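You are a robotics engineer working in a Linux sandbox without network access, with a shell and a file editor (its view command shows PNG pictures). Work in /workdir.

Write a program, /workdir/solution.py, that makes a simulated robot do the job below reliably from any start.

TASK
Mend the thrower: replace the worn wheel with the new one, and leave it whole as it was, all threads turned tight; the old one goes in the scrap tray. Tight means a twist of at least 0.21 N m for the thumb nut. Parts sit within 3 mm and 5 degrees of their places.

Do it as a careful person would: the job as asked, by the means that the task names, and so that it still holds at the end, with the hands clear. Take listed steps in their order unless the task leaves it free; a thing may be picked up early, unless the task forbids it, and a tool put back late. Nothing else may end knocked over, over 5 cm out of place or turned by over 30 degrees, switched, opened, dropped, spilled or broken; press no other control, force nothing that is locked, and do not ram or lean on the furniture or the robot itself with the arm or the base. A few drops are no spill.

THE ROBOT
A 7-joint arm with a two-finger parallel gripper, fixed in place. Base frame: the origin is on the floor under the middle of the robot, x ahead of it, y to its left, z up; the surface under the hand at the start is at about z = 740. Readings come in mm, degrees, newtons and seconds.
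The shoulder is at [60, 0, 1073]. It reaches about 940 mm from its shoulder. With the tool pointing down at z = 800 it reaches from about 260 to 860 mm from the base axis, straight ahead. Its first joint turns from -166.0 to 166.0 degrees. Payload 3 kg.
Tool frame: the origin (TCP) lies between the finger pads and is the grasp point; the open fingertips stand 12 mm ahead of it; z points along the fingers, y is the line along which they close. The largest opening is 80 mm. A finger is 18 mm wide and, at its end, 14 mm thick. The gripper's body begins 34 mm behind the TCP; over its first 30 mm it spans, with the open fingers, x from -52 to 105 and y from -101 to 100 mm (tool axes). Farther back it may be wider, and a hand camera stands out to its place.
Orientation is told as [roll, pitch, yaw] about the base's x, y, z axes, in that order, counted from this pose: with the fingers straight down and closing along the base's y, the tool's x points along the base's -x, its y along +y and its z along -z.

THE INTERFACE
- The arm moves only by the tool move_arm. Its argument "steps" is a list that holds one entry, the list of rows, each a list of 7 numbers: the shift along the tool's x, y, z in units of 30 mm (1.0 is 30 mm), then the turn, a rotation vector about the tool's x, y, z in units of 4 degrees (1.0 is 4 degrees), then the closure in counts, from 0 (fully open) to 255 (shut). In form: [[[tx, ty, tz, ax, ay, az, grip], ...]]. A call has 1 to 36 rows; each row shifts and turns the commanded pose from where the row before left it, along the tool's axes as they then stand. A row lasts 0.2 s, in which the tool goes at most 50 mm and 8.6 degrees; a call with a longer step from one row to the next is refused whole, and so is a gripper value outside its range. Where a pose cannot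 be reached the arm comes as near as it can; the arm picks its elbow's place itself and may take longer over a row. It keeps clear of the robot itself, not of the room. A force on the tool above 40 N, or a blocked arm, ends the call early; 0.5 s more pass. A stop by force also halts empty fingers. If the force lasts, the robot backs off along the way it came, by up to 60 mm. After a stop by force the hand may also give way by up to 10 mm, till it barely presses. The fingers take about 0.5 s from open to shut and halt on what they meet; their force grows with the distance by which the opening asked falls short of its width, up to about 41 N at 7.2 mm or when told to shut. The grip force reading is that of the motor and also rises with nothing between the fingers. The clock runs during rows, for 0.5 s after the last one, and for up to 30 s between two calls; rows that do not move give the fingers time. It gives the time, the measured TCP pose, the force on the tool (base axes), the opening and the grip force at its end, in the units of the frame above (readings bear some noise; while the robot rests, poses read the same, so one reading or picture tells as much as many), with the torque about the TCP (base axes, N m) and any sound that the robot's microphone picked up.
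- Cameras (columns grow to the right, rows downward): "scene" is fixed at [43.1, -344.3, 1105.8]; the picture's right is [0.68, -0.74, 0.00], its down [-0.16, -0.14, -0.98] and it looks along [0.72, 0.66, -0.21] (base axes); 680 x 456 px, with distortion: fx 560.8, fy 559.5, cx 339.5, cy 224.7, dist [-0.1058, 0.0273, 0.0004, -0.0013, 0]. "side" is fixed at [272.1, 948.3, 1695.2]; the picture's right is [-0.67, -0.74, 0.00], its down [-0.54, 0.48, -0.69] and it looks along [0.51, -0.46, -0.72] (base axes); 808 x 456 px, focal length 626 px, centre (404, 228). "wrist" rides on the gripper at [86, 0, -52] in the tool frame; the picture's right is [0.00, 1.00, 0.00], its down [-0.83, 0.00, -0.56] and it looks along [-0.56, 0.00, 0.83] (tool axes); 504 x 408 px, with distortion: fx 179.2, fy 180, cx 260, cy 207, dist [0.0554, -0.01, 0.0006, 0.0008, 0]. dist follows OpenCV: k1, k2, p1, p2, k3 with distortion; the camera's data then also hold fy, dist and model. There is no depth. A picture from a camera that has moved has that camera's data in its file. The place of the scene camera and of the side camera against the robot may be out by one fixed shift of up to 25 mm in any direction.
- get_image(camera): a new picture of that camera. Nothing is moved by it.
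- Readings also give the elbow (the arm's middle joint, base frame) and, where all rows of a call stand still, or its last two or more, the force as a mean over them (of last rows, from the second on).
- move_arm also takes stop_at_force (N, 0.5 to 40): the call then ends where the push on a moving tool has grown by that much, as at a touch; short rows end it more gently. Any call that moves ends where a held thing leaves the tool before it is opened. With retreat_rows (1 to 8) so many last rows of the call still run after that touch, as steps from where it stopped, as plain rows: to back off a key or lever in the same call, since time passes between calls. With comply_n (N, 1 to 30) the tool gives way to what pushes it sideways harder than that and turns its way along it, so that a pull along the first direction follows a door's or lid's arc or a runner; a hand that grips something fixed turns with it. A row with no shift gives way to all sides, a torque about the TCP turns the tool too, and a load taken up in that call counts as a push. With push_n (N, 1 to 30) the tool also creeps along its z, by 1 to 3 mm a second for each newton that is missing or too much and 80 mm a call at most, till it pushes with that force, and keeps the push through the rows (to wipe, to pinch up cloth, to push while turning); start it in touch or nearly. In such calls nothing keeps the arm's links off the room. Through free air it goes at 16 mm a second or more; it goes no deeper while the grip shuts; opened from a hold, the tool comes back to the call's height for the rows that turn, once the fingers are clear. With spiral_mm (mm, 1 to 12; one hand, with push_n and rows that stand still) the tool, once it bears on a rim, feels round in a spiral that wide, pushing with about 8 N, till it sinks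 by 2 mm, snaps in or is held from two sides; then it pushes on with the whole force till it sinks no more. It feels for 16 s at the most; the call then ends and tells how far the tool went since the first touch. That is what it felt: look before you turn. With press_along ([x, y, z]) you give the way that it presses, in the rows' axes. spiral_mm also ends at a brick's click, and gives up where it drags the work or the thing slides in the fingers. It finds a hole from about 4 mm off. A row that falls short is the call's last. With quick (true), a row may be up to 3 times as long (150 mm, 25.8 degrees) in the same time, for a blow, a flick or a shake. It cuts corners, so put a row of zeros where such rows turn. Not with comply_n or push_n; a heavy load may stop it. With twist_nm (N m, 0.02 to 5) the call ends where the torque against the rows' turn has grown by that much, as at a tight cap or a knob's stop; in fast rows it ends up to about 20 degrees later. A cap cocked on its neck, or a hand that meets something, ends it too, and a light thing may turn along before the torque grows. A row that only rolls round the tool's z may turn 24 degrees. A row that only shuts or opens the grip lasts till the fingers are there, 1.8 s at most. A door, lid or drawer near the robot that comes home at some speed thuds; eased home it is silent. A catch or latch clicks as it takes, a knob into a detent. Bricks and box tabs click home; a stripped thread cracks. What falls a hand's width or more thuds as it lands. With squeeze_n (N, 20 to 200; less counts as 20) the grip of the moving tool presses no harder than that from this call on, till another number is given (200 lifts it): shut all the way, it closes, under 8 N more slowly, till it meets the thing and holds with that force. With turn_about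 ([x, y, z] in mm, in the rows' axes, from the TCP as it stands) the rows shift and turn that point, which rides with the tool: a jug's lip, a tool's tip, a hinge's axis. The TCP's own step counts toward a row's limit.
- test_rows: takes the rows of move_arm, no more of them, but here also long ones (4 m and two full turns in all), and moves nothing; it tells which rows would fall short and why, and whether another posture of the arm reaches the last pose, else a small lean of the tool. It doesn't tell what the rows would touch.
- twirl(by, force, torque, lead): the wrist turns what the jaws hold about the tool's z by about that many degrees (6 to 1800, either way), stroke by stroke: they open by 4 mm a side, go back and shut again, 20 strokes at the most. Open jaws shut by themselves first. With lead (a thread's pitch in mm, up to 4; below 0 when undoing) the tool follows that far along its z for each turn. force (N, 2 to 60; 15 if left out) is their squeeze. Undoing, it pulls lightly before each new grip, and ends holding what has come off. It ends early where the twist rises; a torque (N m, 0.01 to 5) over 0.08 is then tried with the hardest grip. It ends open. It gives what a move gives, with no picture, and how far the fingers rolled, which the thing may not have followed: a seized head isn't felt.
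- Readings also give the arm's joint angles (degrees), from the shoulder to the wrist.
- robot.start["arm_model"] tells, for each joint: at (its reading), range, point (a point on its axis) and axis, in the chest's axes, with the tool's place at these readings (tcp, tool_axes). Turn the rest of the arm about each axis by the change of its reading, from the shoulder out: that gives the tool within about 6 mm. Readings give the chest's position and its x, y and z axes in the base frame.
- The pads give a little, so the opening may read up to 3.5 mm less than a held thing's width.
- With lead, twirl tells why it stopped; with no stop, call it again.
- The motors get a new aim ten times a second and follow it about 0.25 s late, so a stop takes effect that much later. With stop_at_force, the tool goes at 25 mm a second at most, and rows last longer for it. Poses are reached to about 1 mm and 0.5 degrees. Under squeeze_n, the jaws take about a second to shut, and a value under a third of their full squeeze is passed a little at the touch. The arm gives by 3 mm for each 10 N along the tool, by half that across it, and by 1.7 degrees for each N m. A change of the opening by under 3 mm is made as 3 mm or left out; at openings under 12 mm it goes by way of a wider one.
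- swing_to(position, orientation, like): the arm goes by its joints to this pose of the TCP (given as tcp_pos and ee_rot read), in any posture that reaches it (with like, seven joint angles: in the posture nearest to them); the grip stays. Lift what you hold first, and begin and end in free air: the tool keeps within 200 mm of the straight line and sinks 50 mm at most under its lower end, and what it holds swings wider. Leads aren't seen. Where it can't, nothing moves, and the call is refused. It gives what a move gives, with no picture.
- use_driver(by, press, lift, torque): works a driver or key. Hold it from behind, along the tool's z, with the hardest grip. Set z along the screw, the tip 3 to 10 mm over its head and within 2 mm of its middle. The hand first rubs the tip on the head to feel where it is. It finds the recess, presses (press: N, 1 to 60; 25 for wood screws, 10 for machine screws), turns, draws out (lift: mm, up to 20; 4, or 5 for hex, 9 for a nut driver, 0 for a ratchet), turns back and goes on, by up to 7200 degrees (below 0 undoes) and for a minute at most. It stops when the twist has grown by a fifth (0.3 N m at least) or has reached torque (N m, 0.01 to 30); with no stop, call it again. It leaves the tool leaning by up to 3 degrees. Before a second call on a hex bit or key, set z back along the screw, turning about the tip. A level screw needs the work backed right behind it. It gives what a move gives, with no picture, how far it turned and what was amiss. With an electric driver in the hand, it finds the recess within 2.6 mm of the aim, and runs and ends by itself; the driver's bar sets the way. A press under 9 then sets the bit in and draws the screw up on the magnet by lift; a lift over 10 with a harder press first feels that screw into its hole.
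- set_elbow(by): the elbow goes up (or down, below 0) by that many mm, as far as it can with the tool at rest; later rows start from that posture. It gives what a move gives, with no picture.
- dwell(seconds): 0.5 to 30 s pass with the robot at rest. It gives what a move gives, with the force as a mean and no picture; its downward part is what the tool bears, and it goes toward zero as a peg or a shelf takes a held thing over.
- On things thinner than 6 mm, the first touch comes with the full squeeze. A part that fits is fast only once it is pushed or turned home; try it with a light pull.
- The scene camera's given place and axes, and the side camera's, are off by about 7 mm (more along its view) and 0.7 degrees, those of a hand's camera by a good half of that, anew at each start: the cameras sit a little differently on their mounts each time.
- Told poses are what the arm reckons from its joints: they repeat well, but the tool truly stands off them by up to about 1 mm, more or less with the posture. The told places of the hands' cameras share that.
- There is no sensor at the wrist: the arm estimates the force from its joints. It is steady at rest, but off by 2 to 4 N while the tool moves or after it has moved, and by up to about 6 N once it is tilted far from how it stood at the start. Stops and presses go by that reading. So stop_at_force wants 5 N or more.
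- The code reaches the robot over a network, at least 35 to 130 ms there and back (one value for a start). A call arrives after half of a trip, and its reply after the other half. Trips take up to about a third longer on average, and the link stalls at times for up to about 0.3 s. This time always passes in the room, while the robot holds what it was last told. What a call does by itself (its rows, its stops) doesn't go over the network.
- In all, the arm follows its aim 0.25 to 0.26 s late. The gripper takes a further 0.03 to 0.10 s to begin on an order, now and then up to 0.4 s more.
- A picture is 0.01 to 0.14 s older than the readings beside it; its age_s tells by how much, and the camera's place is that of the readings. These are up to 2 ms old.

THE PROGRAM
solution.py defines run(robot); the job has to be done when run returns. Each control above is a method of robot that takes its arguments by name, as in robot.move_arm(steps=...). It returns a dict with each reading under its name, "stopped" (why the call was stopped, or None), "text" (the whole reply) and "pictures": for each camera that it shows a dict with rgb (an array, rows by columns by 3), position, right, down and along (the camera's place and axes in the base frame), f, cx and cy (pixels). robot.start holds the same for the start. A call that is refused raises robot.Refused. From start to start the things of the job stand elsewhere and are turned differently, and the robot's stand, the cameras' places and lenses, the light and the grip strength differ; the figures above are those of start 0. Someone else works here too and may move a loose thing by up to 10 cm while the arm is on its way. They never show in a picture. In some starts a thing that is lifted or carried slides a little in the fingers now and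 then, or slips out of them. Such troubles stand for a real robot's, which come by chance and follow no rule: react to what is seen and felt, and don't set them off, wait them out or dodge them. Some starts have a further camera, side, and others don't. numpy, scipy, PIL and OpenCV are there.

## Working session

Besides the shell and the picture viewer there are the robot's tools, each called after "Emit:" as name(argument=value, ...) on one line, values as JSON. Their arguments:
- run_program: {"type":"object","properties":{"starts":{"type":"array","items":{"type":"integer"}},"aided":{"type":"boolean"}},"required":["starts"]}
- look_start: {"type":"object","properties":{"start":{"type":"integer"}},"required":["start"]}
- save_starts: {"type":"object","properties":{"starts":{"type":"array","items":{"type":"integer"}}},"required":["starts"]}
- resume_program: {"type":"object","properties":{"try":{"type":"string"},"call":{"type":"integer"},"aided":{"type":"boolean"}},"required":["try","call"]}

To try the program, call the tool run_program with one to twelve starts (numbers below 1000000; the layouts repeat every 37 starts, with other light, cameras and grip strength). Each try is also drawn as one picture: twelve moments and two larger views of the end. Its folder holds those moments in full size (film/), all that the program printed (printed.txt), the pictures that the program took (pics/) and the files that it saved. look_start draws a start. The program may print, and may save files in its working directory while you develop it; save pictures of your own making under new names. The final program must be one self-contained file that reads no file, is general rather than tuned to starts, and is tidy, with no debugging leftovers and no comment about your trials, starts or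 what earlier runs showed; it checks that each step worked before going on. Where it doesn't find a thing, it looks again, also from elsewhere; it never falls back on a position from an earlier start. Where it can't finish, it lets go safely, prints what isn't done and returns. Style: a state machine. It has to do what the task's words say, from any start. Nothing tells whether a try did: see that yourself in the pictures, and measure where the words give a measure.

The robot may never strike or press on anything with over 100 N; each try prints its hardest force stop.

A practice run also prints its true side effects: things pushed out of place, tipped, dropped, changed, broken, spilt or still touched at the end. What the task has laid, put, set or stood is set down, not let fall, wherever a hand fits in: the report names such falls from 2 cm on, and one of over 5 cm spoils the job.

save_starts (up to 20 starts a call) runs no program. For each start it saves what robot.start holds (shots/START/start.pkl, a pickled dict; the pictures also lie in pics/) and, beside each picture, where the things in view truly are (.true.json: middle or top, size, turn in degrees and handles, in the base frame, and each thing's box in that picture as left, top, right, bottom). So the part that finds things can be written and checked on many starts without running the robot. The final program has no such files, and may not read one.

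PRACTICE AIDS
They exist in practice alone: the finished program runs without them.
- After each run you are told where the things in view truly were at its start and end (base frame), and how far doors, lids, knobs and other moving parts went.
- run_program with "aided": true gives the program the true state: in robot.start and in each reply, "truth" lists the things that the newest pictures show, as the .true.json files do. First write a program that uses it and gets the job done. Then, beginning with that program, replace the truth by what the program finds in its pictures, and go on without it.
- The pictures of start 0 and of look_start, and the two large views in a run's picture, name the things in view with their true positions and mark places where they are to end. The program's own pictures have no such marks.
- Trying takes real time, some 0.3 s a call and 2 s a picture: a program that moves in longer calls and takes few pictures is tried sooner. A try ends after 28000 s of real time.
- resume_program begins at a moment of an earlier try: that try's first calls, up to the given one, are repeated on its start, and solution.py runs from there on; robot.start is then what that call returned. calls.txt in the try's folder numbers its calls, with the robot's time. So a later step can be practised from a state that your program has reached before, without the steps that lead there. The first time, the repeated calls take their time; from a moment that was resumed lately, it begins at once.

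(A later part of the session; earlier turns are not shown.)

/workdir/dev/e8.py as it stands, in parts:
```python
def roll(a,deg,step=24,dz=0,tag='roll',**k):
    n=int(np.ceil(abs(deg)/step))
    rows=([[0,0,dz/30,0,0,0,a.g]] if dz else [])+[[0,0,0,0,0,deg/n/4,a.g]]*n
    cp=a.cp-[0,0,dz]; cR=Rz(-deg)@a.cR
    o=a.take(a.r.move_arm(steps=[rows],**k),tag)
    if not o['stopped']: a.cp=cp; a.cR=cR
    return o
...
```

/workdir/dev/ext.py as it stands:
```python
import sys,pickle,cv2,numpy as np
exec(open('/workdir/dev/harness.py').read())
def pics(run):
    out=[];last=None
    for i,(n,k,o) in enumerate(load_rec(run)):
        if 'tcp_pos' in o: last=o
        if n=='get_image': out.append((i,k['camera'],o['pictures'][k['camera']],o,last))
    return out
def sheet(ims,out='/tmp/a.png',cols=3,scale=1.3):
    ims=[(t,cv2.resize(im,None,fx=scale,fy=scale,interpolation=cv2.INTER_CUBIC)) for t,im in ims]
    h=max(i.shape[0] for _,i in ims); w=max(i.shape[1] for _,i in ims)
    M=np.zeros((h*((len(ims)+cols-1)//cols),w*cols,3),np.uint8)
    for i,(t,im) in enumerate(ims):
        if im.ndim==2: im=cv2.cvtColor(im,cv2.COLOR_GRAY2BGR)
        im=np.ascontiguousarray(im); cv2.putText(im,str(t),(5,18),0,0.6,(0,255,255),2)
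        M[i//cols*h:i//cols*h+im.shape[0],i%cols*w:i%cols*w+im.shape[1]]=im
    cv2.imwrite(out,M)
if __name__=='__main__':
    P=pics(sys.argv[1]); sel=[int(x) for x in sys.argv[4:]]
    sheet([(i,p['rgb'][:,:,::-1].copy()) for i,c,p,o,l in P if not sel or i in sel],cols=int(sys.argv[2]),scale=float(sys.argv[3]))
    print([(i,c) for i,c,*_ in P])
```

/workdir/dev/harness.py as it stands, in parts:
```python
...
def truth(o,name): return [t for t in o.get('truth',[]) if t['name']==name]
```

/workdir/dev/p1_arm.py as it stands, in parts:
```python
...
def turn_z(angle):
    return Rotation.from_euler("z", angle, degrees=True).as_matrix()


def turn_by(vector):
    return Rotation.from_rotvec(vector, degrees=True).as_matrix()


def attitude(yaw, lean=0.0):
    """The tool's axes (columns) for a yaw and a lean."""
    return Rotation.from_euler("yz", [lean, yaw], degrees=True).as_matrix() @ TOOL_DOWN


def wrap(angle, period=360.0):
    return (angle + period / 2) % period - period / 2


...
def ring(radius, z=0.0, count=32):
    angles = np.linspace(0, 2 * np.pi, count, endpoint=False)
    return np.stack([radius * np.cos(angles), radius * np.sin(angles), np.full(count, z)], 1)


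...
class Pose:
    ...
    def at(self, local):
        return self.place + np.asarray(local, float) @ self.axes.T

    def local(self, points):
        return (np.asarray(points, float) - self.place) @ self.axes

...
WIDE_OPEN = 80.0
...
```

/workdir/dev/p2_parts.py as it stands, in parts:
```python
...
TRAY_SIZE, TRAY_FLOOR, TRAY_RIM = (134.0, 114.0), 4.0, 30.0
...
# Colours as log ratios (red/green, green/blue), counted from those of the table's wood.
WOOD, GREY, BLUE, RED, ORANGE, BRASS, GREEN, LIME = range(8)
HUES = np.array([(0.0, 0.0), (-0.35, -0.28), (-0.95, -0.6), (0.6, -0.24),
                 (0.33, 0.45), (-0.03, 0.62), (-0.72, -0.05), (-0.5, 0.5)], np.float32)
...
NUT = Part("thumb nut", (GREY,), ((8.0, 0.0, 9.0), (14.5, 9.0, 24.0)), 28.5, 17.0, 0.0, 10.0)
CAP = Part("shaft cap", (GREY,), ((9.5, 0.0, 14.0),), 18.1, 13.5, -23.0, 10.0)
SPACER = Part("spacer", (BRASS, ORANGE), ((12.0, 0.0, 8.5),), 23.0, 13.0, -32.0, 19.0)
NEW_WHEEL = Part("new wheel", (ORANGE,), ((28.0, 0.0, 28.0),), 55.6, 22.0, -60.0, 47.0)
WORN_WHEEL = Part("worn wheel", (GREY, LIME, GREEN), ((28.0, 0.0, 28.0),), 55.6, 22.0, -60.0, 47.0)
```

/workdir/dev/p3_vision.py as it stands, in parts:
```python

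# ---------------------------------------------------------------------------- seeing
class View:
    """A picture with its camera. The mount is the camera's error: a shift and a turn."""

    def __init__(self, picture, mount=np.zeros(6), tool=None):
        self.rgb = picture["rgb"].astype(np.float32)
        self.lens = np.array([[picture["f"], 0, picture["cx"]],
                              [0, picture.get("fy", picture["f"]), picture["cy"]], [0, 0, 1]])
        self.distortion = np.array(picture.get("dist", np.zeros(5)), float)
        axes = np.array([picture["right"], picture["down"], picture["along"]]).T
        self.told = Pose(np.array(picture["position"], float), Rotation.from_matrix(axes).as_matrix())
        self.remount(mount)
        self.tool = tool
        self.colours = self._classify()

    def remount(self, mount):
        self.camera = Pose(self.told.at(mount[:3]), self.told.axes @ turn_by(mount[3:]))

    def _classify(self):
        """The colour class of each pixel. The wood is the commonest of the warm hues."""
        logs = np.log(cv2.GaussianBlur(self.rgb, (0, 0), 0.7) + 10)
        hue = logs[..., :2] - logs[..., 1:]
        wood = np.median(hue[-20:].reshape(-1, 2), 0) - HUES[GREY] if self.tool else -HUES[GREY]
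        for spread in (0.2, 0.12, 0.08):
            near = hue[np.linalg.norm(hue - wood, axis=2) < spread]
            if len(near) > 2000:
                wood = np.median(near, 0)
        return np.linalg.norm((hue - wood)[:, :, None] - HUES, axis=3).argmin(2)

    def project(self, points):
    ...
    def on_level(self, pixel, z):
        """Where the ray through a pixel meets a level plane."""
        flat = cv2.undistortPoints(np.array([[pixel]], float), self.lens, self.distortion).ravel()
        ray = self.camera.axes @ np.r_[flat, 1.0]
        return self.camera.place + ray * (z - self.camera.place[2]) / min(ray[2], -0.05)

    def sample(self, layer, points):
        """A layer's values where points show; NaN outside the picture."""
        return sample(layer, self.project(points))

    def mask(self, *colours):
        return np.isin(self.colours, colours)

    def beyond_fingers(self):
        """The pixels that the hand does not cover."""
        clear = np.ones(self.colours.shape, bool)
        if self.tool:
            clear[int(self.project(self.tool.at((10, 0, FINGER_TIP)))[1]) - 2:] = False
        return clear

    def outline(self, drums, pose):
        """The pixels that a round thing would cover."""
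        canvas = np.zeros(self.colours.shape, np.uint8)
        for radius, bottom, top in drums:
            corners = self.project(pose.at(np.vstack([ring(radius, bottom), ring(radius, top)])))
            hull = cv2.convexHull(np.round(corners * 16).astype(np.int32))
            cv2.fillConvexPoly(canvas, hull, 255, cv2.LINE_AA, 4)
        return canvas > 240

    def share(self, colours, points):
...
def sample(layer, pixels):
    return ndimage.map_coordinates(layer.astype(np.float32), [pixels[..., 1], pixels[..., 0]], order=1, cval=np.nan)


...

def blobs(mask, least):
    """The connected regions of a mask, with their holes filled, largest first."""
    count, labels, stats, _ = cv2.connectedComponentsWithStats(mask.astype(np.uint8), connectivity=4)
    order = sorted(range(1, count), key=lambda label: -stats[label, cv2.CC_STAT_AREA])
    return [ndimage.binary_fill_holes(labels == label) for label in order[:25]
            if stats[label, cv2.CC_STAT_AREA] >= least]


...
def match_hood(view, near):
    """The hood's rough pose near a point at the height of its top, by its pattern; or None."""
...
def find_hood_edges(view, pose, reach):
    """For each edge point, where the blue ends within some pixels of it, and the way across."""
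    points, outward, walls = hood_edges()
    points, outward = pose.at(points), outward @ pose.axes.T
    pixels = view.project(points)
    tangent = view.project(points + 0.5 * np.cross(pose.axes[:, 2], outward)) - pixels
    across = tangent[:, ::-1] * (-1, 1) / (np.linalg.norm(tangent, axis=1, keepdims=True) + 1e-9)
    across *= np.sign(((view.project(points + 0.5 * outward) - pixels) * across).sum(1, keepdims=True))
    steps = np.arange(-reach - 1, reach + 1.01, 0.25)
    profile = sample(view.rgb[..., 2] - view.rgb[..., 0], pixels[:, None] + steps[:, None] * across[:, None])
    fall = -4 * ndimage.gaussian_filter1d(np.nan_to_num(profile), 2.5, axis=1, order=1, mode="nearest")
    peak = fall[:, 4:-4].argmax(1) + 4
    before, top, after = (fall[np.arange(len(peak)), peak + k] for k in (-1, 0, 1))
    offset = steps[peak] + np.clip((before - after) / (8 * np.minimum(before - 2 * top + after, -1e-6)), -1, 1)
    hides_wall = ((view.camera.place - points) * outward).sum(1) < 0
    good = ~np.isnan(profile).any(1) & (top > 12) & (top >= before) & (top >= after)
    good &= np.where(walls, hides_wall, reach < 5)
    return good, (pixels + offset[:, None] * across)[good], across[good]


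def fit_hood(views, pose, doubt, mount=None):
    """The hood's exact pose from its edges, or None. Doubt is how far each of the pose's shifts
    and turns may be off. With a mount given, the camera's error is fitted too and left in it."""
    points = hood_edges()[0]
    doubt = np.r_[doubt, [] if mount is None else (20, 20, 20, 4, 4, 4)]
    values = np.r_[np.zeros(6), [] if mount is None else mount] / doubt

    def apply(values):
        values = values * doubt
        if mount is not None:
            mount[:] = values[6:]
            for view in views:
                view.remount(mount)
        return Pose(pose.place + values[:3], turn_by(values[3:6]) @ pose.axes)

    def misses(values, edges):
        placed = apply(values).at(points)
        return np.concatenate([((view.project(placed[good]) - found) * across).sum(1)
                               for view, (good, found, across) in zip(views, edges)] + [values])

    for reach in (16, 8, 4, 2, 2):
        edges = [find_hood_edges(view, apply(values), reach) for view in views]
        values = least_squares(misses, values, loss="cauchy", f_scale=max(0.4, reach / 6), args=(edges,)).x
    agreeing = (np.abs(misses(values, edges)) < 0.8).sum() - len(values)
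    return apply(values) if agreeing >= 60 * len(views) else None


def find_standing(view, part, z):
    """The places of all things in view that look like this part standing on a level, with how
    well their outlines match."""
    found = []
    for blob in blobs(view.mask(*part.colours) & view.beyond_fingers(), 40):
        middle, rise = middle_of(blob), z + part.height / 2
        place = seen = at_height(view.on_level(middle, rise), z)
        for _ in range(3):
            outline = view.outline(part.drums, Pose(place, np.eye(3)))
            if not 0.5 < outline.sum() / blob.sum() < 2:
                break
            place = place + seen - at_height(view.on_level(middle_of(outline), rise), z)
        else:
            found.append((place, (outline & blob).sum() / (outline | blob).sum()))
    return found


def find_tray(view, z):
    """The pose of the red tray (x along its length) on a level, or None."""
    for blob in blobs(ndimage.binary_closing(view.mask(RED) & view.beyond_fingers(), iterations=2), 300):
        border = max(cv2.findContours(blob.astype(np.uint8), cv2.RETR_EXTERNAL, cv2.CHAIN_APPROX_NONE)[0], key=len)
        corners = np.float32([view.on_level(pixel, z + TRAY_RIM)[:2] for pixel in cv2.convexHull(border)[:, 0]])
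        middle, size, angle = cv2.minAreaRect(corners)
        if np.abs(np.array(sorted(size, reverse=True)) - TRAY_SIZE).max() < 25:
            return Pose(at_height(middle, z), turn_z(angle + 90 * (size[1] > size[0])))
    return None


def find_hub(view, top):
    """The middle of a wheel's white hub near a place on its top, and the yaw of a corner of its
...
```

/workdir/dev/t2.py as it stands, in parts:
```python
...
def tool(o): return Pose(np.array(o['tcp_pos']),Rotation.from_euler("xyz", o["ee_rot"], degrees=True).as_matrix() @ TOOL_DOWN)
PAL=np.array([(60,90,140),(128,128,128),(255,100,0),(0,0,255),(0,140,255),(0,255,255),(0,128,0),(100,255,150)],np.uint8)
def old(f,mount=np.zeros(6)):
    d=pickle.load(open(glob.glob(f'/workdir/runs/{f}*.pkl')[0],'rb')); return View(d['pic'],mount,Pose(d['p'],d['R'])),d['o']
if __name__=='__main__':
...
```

View /tmp/a.png

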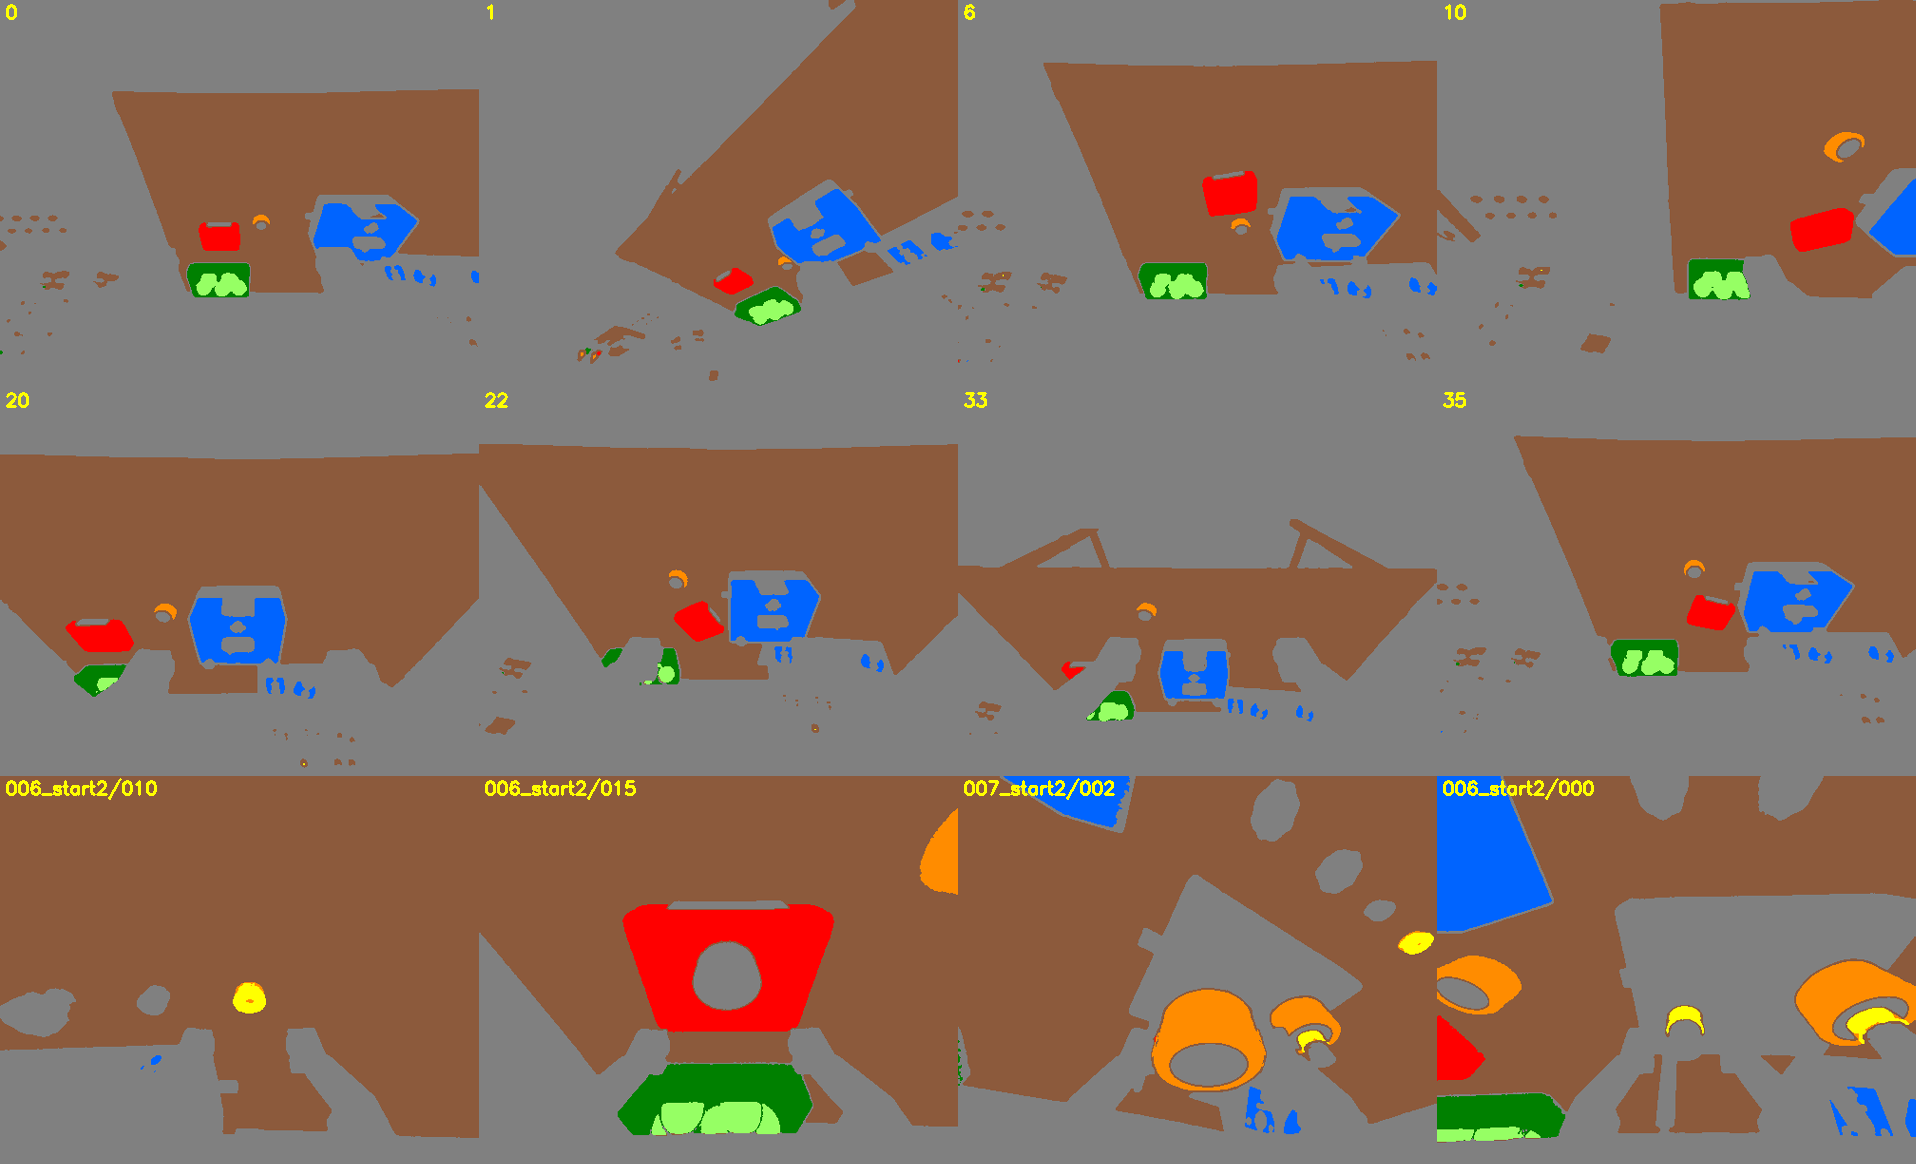

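```bash
cd /workdir/dev; python - <<'E'
import re
s=open('p3_vision.py').read()
s=s.replace('''        canvas = np.zeros(self.colours.shape, np.uint8)
        for radius, bottom, top in drums:
            corners = self.project(pose.at(np.vstack([ring(radius, bottom), ring(radius, top)])))
            hull = cv2.convexHull(np.round(corners * 16).astype(np.int32))
            cv2.fillConvexPoly(canvas, hull, 255, cv2.LINE_AA, 4)
        return canvas > 240
''','''        rims = np.vstack([ring(radius, z) for radius, *heights in drums for z in heights])
        return filled_hull(self.project(pose.at(rims)), self.colours.shape)
''')
s=s.replace('''def blobs(mask, least):
    """The connected regions of a mask, with their holes filled, largest first."""
    count, labels, stats, _ = cv2.connectedComponentsWithStats(mask.astype(np.uint8), connectivity=4)
    order = sorted(range(1, count), key=lambda label: -stats[label, cv2.CC_STAT_AREA])
    return [ndimage.binary_fill_holes(labels == label) for label in order[:25]
            if stats[label, cv2.CC_STAT_AREA] >= least]
''','''def filled_hull(pixels, shape):
    """The mask of all pixels within the convex hull of some points of a picture."""
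    corners = cv2.convexHull(np.float32(pixels))[:, 0].astype(float)
    low, high = np.clip([corners.min(0), corners.max(0) + 1], 0, shape[::-1]).astype(int)
    rows, columns = np.mgrid[low[1]:high[1], low[0]:high[0]]
    inside = np.ones(rows.shape, bool)
    for (x, y), (next_x, next_y) in zip(corners, np.roll(corners, -1, 0)):
        inside &= (next_x - x) * (rows - y) >= (next_y - y) * (columns - x)
    mask = np.zeros(shape, bool)
    mask[low[1]:high[1], low[0]:high[0]] = inside
    return mask


def blobs(mask, least):
    """The connected regions of a mask, each filled to its convex hull, largest first."""
    borders = cv2.findContours(mask.astype(np.uint8), cv2.RETR_LIST, cv2.CHAIN_APPROX_SIMPLE)[0]
    outer = sorted((border for border in borders if cv2.contourArea(border, True) <= -least), key=cv2.contourArea)
    return [filled_hull(border[:, 0], mask.shape) for border in outer[::-1][:20]]
''')
s=s.replace('''        border = max(cv2.findContours(blob.astype(np.uint8), cv2.RETR_EXTERNAL, cv2.CHAIN_APPROX_NONE)[0], key=len)
        corners = np.float32([view.on_level(pixel, z + TRAY_RIM)[:2] for pixel in cv2.convexHull(border)[:, 0]])
''','''        border = cv2.convexHull(cv2.findNonZero(blob.astype(np.uint8)))[:, 0]
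        corners = np.float32([view.on_level(pixel, z + TRAY_RIM)[:2] for pixel in border])
''')
open('p3_vision.py','w').write(s)
s=open('p2_parts.py').read()
s=s.replace('(-0.95, -0.6)','(-0.85, -0.55)').replace('(GREY, LIME, GREEN)','(GREY,)')
open('p2_parts.py','w').write(s)
E
cat > t3.py <<'E'
exec(open('t2.py').read().split("if __name__")[0])
mount=np.zeros(6)
print([f.split('/')[-1] for f in sorted(glob.glob('/workdir/runs/003_start2/*.pkl'))])
V=[old(f)[0] for f in ('003_start2/000','003_start2/001','004_start2/001','004_start2/002','004_start2/008','004_start2/009','005_start2/000')]
t=time.time(); P=fit_hood(V,Pose(np.array([627,398,855.]),turn_z(1)),(30,30,.01,.01,.01,10),mount); print(P.place,P.yaw,mount,time.time()-t)
for f in ['005_start2/000','005_start2/001','005_start2/002','005_start2/005','005_start2/006','007_start2/013','007_start2/014','007_start2/015']:
    v,o=old(f,mount); g=Pose(v.tool.at((0,14,13)),v.tool.axes@attitude(90).T); t=time.time()
    h=fit_hood([v],g,(10,10,10,10,10,10)); print(f,h and (v.tool.local(h.place),Rotation.from_matrix(h.axes).as_rotvec(degrees=True),h.place),[(t['centre'],t['yaw'],t['tilt']) for t in truth(o,'blue hood')],round(time.time()-t,2))
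v,o=old('005_start2/007',mount); m=match_hood(v,np.array([430,150,812.])); h=fit_hood([v],m,(30,30,1,.1,.1,10)); print(m.place,h.place,h.yaw,truth(o,'blue hood'))
for f in ['004_start2/005','006_start2/004','006_start2/010','006_start2/015','007_start2/000','007_start2/002','005_start2/008','003_start2/000']:
    v,o=old(f,mount); print(f,[(t['name'],t.get('centre') or t['top'],t['yaw']) for t in o['truth'] if (t.get('centre') or t['top'])[2]<770])
    for p in (NUT,CAP,SPACER,NEW_WHEEL,WORN_WHEEL): 
        r=[(a[:2],round(float(b),2)) for a,b in find_standing(v,p,740) if b>.5]
        if r: print('    ',p.name,r)
    t=find_tray(v,740); print('    tray',t and (t.place,t.yaw))
for f,top in [('007_start2/000',(624,135,768)),('007_start2/001',None),('007_start2/002',None),('006_start2/014',None),('006_start2/015',(715,-20,772))]:
    v,o=old(f,mount); top=v.tool.at((0,0,-6)) if top is None else np.array(top,float)
    r=find_hub(v,top); print(f,r and (r[0]-top,r[1]),[(t['name'],t['centre'],wrap(t['yaw']+90,60)) for t in o['truth'] if t['name'] in('new wheel','worn wheel')],top)
E
python t3.py
```

```text
['000_over.pkl', '001_n1.pkl', '002_n2.pkl', '003_n3.pkl', '004_n4.pkl', '005_n5.pkl', '006_n6.pkl', '007_tw.pkl']
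[625.82 399.5  855.  ] -0.36110317515362905 [-2.28 -0.46 -1.57  0.19  0.37  0.62] 0.33078432083129883
005_start2/000 None [([626.0, 400.0, 831.0], -90.0, 0)] 0.05
005_start2/001 None [([626.0, 400.0, 840.0], -90.0, 1)] 0.05
005_start2/002 None [([626.0, 400.0, 917.0], -90.0, 1)] 0.06
005_start2/005 None [([464.0, 130.0, 917.0], -90.0, 1)] 0.05
005_start2/006 None [([465.0, 129.0, 788.0], -90.0, 0)] 0.04
007_start2/013 None [([626.0, 401.0, 924.0], -90.0, 0)] 0.04
007_start2/014 None [([626.0, 400.0, 854.0], -90.0, 0)] 0.05
007_start2/015 None [([626.0, 401.0, 844.0], -90.0, 0)] 0.05
[464.8 130.8 812. ] [465.52 129.61 812.34] -0.04595813511447055 [{'name': 'blue hood', 'centre': [465.0, 129.0, 788.0], 'size': [204.0, 164.0, 96.0], 'yaw': -90.0, 'tilt': 0, 'foot_top_z': [740.0, 836.0]}]
004_start2/005 [('new wheel', [624.0, 135.0, 754.0], 54.0), ('thumb nut', [480.0, 329.0, 752.0], 88.0), ('thrower scrap', [715.0, -20.0, 744.0], -90.0), ('scrap tray', [715.0, -20.0, 755.0], -90.0)]
     thumb nut [(array([480.48, 328.39]), 0.91)]
    tray None
006_start2/004 [('new wheel', [624.0, 135.0, 754.0], 54.0), ('shaft cap', [480.0, 471.0, 747.0], -90.0), ('thumb nut', [481.0, 401.0, 752.0], 89.0), ('thumb nut', [480.0, 329.0, 752.0], 88.0), ('thrower scrap', [715.0, -20.0, 744.0], -90.0)]
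     thumb nut [(array([475.11, 331.17]), 0.69), (array([476.97, 400.72]), 0.7)]
     shaft cap [(array([482.59, 318.52]), 0.59), (array([485.55, 393.17]), 0.56), (array([480.15, 469.99]), 0.9)]
    tray None
006_start2/010 [('new wheel', [624.0, 135.0, 754.0], 54.0), ('brass spacer', [481.0, 540.0, 744.0], -90.0), ('shaft cap', [480.0, 471.0, 747.0], -90.0), ('thumb nut', [481.0, 401.0, 752.0], 89.0), ('thumb nut', [480.0, 329.0, 752.0], 88.0), ('thrower scrap', [715.0, -20.0, 744.0], -90.0)]
     thumb nut [(array([475.25, 403.46]), 0.65)]
     shaft cap [(array([482.82, 390.26]), 0.58), (array([479.79, 469.55]), 0.88)]
     spacer [(array([481.76, 539.58]), 0.95)]
    tray None
006_start2/015 [('new wheel', [624.0, 135.0, 754.0], 54.0), ('thumb nut', [481.0, 401.0, 752.0], 89.0), ('thumb nut', [480.0, 329.0, 752.0], 88.0), ('worn wheel', [715.0, -21.0, 758.0], -90.0), ('thrower scrap', [715.0, -20.0, 744.0], -90.0), ('scrap tray', [715.0, -20.0, 755.0], -90.0), ('green ball tray', [975.0, -40.0, 765.0], -90.0)]
     spacer [(array([631.01, 121.58]), 0.58)]
     worn wheel [(array([717.58, -21.46]), 0.98), (array([ 730.84, -234.65]), 0.67)]
    tray (array([704.26, -20.18, 740.  ]), 89.47439575195312)
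007_start2/000 [('new wheel', [624.0, 135.0, 754.0], 54.0), ('brass spacer', [481.0, 540.0, 744.0], -90.0), ('shaft cap', [480.0, 471.0, 747.0], -90.0), ('thumb nut', [481.0, 401.0, 752.0], 89.0), ('thumb nut', [480.0, 329.0, 752.0], 88.0), ('worn wheel', [715.0, -21.0, 758.0], -90.0), ('thrower scrap', [715.0, -20.0, 744.0], -90.0), ('scrap tray', [715.0, -20.0, 755.0], -90.0), ('green ball tray', [975.0, -40.0, 765.0], -90.0)]
     thumb nut [(array([646.55, 279.25]), 0.6), (array([616.83, 135.49]), 0.64)]
     new wheel [(array([629.25, 134.14]), 0.78)]
     worn wheel [(array([645.88, 290.07]), 0.6)]
    tray None
007_start2/002 [('brass spacer', [481.0, 540.0, 744.0], -90.0), ('shaft cap', [480.0, 471.0, 747.0], -90.0), ('thumb nut', [481.0, 401.0, 752.0], 89.0), ('thumb nut', [480.0, 329.0, 752.0], 88.0), ('worn wheel', [715.0, -21.0, 758.0], -90.0), ('thrower scrap', [715.0, -20.0, 744.0], -90.0), ('scrap tray', [715.0, -20.0, 755.0], -90.0)]
     thumb nut [(array([479.94, 329.41]), 0.95), (array([480.85, 401.68]), 0.89)]
     shaft cap [(array([480.22, 471.94]), 0.84)]
     spacer [(array([481.46, 543.04]), 0.95)]
     new wheel [(array([615.38, 506.47]), 0.53)]
     worn wheel [(array([530.7 , 204.23]), 0.81)]
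    tray None
005_start2/008 [('new wheel', [624.0, 135.0, 754.0], 54.0), ('thumb nut', [481.0, 401.0, 752.0], 89.0), ('thumb nut', [480.0, 329.0, 752.0], 88.0), ('thrower scrap', [715.0, -20.0, 744.0], -90.0)]
     thumb nut [(array([480.6, 329.9]), 0.95), (array([482.2 , 400.85]), 0.94), (array([628.65, 122.83]), 0.7)]
     new wheel [(array([624.21, 135.45]), 0.94), (array([625.19, 473.7 ]), 0.68)]
     worn wheel [(array([634.74, 478.65]), 0.65)]
    tray None
003_start2/000 [('new wheel', [624.0, 135.0, 754.0], 54.0), ('thrower scrap', [715.0, -20.0, 744.0], -90.0)]
     thumb nut [(array([628.8 , 125.42]), 0.75), (array([601.13, 400.44]), 0.72), (array([621.26, 386.78]), 0.52), (array([621.2 , 413.94]), 0.5)]
     shaft cap [(array([604.63, 400.52]), 0.62), (array([625.4 , 386.38]), 0.54), (array([625.28, 414.43]), 0.55)]
     new wheel [(array([624.41, 135.3 ]), 0.95)]
    tray None
007_start2/000 (array([-0.11,  0.02,  0.  ]), np.float64(24.313254055538554)) [('new wheel', [624.0, 135.0, 754.0], 24.0), ('worn wheel', [715.0, -21.0, 758.0], 0.0)] [624. 135. 768.]
007_start2/001 (array([-1.55,  0.74,  0.  ]), np.float64(22.761202886493226)) [('new wheel', [624.0, 135.0, 901.0], 24.0), ('worn wheel', [715.0, -21.0, 758.0], 0.0)] [623.13 134.4  914.2 ]
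007_start2/002 (array([2.12, 0.65, 0.  ]), np.float64(0.6218499707740203)) [('new wheel', [600.0, 343.0, 867.0], 0.0), ('worn wheel', [715.0, -21.0, 758.0], 0.0)] [600.  342.9 880.3]
006_start2/014 (array([ 1.28, -0.67,  0.  ]), np.float64(-2.6997517161132882)) [('new wheel', [624.0, 135.0, 754.0], 24.0), ('worn wheel', [600.0, 343.0, 891.0], 0.0)] [599.18 342.82 905.  ]
006_start2/015 (array([-0.02, -1.46,  0.  ]), np.float64(-0.8667367490785298)) [('new wheel', [624.0, 135.0, 754.0], 24.0), ('worn wheel', [715.0, -21.0, 758.0], 0.0)] [715. -20. 772.]
```

```bash
cd /workdir/dev; python - <<'E'
s=open('p3_vision.py').read()
s=s.replace('''    """A picture with its camera. The mount is the camera's error: a shift and a turn."""

    def __init__(self, picture, mount=np.zeros(6), tool=None):''','''    """A picture with its camera. The mount is the camera's error, a shift and a turn; for the
    hand's camera the tool's pose and its opening tell what the hand covers."""

    def __init__(self, picture, mount=(0.0,) * 6, tool=None, gap=WIDE_OPEN):''')
s=s.replace('''        self.tool = tool
        self.colours = self._classify()
''','''        self.tool = tool
        self.colours = self._classify()
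        self.covered = self._hand(gap) if tool else np.zeros(self.colours.shape, bool)
''')
s=s.replace('''        wood = np.median(hue[-20:].reshape(-1, 2), 0) - HUES[GREY] if self.tool else -HUES[GREY]
        for spread in (0.2, 0.12, 0.08):
            near = hue[np.linalg.norm(hue - wood, axis=2) < spread]
            if len(near) > 2000:
                wood = np.median(near, 0)
        return np.linalg.norm((hue - wood)[:, :, None] - HUES, axis=3).argmin(2)
''','''        light = logs.mean(2)
        wood = (np.median(hue[-20:].reshape(-1, 2), 0) if self.tool else 0) - HUES[WHITE]
        wood_light = np.median(light)
        for spread in (0.2, 0.12, 0.08):
            near = np.linalg.norm(hue - wood, axis=2) < spread
            if near.sum() > 2000:
                wood, wood_light = np.median(hue[near], 0), np.median(light[near])
        colours = np.linalg.norm((hue - wood)[:, :, None] - HUES, axis=3).argmin(2)
        colours[(colours == WHITE) & (light < wood_light + 0.1)] = DARK
        return colours

    def _hand(self, gap):
        covered = np.zeros(self.colours.shape, bool)
        covered[int(self.project(self.tool.at((20, 0, -34)))[1]):] = True
        for side in (1, -1):
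            corners = [(x, side * (gap / 2 + y), z) for x in (-12, 12)
                       for y, z in ((-2, 14), (18, 14), (-4, -36), (38, -36))]
            covered |= filled_hull(self.project(self.tool.at(corners)), covered.shape)
        return covered
''')
a=s.index('    def beyond_fingers'); b=s.index('    def outline')
s=s[:a]+s[b:]
s=s.replace('''        return np.isin(self.colours, colours)
''','''        return np.isin(self.colours, colours) & ~self.covered
''')
s=s.replace(' & view.beyond_fingers()','')
s=s.replace('''    doubt = np.r_[doubt, [] if mount is None else (20, 20, 20, 4, 4, 4)]
    values = np.r_[np.zeros(6), [] if mount is None else mount] / doubt

    def apply(values):
        values = values * doubt
        if mount is not None:
            mount[:] = values[6:]
            for view in views:
                view.remount(mount)
        return Pose(pose.place + values[:3], turn_by(values[3:6]) @ pose.axes)
''','''    values = np.zeros(6) if mount is None else np.r_[np.zeros(6), mount / MOUNT_DOUBT]

    def apply(values):
        if mount is not None:
            mount[:] = values[6:] * MOUNT_DOUBT
            for view in views:
                view.remount(mount)
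        change = values[:6] * doubt
        return Pose(pose.place + change[:3], turn_by(change[3:]) @ pose.axes)
''')
s=s.replace('''- seeing
''','''- seeing
MOUNT_DOUBT = np.array([20.0, 20.0, 20.0, 4.0, 4.0, 4.0])


''')
s=s.replace('''    profile = sample(view.rgb[..., 2] - view.rgb[..., 0], pixels''','''    blueness = np.where(view.covered, np.nan, view.rgb[..., 2] - view.rgb[..., 0])
    profile = sample(blueness, pixels''')
open('p3_vision.py','w').write(s)
s=open('p2_parts.py').read()
s=s.replace('WOOD, GREY, BLUE, RED, ORANGE, BRASS, GREEN, LIME = range(8)','WOOD, WHITE, BLUE, RED, ORANGE, BRASS, GREEN, LIME, DARK = range(9)').replace('"worn wheel", (GREY,)','"worn wheel", (DARK, WHITE)').replace('(GREY,)','(DARK,)')
s=s.replace("wood.\nWOOD","wood.\n# Dark is the hue of white at low brightness.\nWOOD")
open('p2_parts.py','w').write(s)
s=open('t2.py').read()
s=s.replace("(128,128,128)","(220,220,220)").replace("(100,255,150)]","(100,255,150),(30,30,30)]").replace("Pose(d['p'],d['R'])),","Pose(d['p'],d['R']),d['op']),")
open('t2.py','w').write(s)
s=open('t3.py').read()
s=s.replace('(0,14,13)','(0,-14,13)').replace('.01,.01,.01','0,0,0')
s+='''
ims=[]
for f in ['004_start2/005','006_start2/004','006_start2/003','006_start2/015','007_start2/000','007_start2/002','005_start2/008','005_start2/002']:
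    v,o=old(f,mount); im=PAL[v.colours]; im[v.covered]=im[v.covered]//2+np.uint8([100,0,100]); ims.append((f,im))
sheet(ims,cols=4,scale=.95)
'''
open('t3.py','w').write(s)
E
python t3.py | cut -c1-200 | grep -v "^00.*\[('new"
```

```text
['000_over.pkl', '001_n1.pkl', '002_n2.pkl', '003_n3.pkl', '004_n4.pkl', '005_n5.pkl', '006_n6.pkl', '007_tw.pkl']
[625.67 399.56 855.  ] -0.2972610239038278 [-1.99  0.04 -1.76  0.35  0.3   0.44] 0.32873058319091797
005_start2/000 (array([  0.59, -15.49,  12.  ]), array([ 0.27,  0.29, -0.12]), array([626.88, 399.89, 855.27])) [([626.0, 400.0, 831.0], -90.0, 0)] 0.03
005_start2/001 (array([  0.76, -15.27,  12.54]), array([ 0.29,  1.17, -0.11]), array([626.75, 399.88, 864.6 ])) [([626.0, 400.0, 840.0], -90.0, 1)] 0.03
005_start2/002 (array([  0.81, -15.35,  12.48]), array([0.28, 1.01, 0.06]), array([627.18, 399.76, 941.41])) [([626.0, 400.0, 917.0], -90.0, 1)] 0.04
005_start2/005 (array([  0.59, -15.39,  12.35]), array([0.32, 1.05, 0.02]), array([464.42, 129.48, 941.94])) [([464.0, 130.0, 917.0], -90.0, 1)] 0.03
005_start2/006 (array([  0.77, -15.47,  12.37]), array([0.27, 0.39, 0.08]), array([465.45, 129.03, 812.81])) [([465.0, 129.0, 788.0], -90.0, 0)] 0.03
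007_start2/013 (array([ -0.05, -15.57,  12.09]), array([ 0.26,  0.45, -0.16]), array([627.03, 400.27, 948.55])) [([626.0, 401.0, 924.0], -90.0, 0)] 0.03
007_start2/014 (array([  0.13, -15.07,  11.96]), array([ 0.27,  0.52, -0.2 ]), array([627.02, 399.78, 878.58])) [([626.0, 400.0, 854.0], -90.0, 0)] 0.03
007_start2/015 (array([  0.  , -15.56,  11.93]), array([ 0.63,  0.21, -0.23]), array([626.86, 400.05, 868.07])) [([626.0, 401.0, 844.0], -90.0, 0)] 0.04
[464.8 130.8 812. ] [465.44 129.47 812.56] 0.05370684177524154 [{'name': 'blue hood', 'centre': [465.0, 129.0, 788.0], 'size': [204.0, 164.0, 96.0], 'yaw': -90.0, 'tilt': 0, 'foot_top_z': [740.0, 836.
     thumb nut [(array([480.89, 328.61]), 0.92), (array([542.18, 328.4 ]), 0.51)]
     new wheel [(array([621.58, 130.26]), 0.77)]
     worn wheel [(array([566.2 , 490.14]), 0.72), (array([580.28, 335.32]), 0.54)]
    tray None
     thumb nut [(array([480.3 , 327.32]), 0.92), (array([481.73, 399.26]), 0.92), (array([546.28, 465.55]), 0.57)]
     shaft cap [(array([480.38, 470.22]), 0.91)]
     worn wheel [(array([579.17, 308.85]), 0.54), (array([595.87, 471.7 ]), 0.57)]
    tray None
     thumb nut [(array([481.27, 399.09]), 0.93)]
     shaft cap [(array([480.25, 469.49]), 0.88)]
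     spacer [(array([481.94, 539.8 ]), 0.95)]
    tray None
     spacer [(array([630.67, 121.56]), 0.59)]
     worn wheel [(array([717.61, -21.34]), 0.98)]
    tray (array([713.49, -20.39, 740.  ]), 89.90543365478516)
     new wheel [(array([623.37, 134.6 ]), 0.98)]
    tray None
007_start2/002 [('brass spacer', [481.0, 540.0, 744.0], -90.0), ('shaft cap', [480.0, 471.0, 747.0], -90.0), ('thumb nut', [481.0, 401.0, 752.0], 89.0), ('thumb nut', [480.0, 329.0, 752.0], 88.0), ('w
     thumb nut [(array([479.72, 329.2 ]), 0.95), (array([480.58, 401.39]), 0.89), (array([899.47, 574.43]), 0.62), (array([805.82, 466.98]), 0.5)]
     shaft cap [(array([479.85, 471.51]), 0.83), (array([818.36, 474.98]), 0.58), (array([625.53, 352.74]), 0.64)]
     spacer [(array([481.01, 542.06]), 0.96), (array([649.2, 583.4]), 0.6)]
     new wheel [(array([621.23, 527.84]), 0.68)]
     worn wheel [(array([ 725.61, 1019.43]), 0.52), (array([530.93, 203.59]), 0.81)]
    tray None
     thumb nut [(array([480.23, 329.27]), 0.95), (array([481.76, 400.44]), 0.93), (array([644.  , 484.13]), 0.86), (array([1083.5 ,  973.97]), 0.7), (array([1085.55, -301.22]), 0.55)]
     new wheel [(array([624.67, 134.4 ]), 0.95), (array([624.6, 473.5]), 0.68)]
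     worn wheel [(array([634.13, 478.45]), 0.65)]
    tray None
     thumb nut [(array([1294.64, -522.39]), 0.56), (array([1029.67,  911.28]), 0.53)]
     shaft cap [(array([565.04, 422.83]), 0.61), (array([1043.97,  924.85]), 0.6), (array([564.34, 377.89]), 0.51)]
     new wheel [(array([624.71, 134.45]), 0.95)]
    tray None
```

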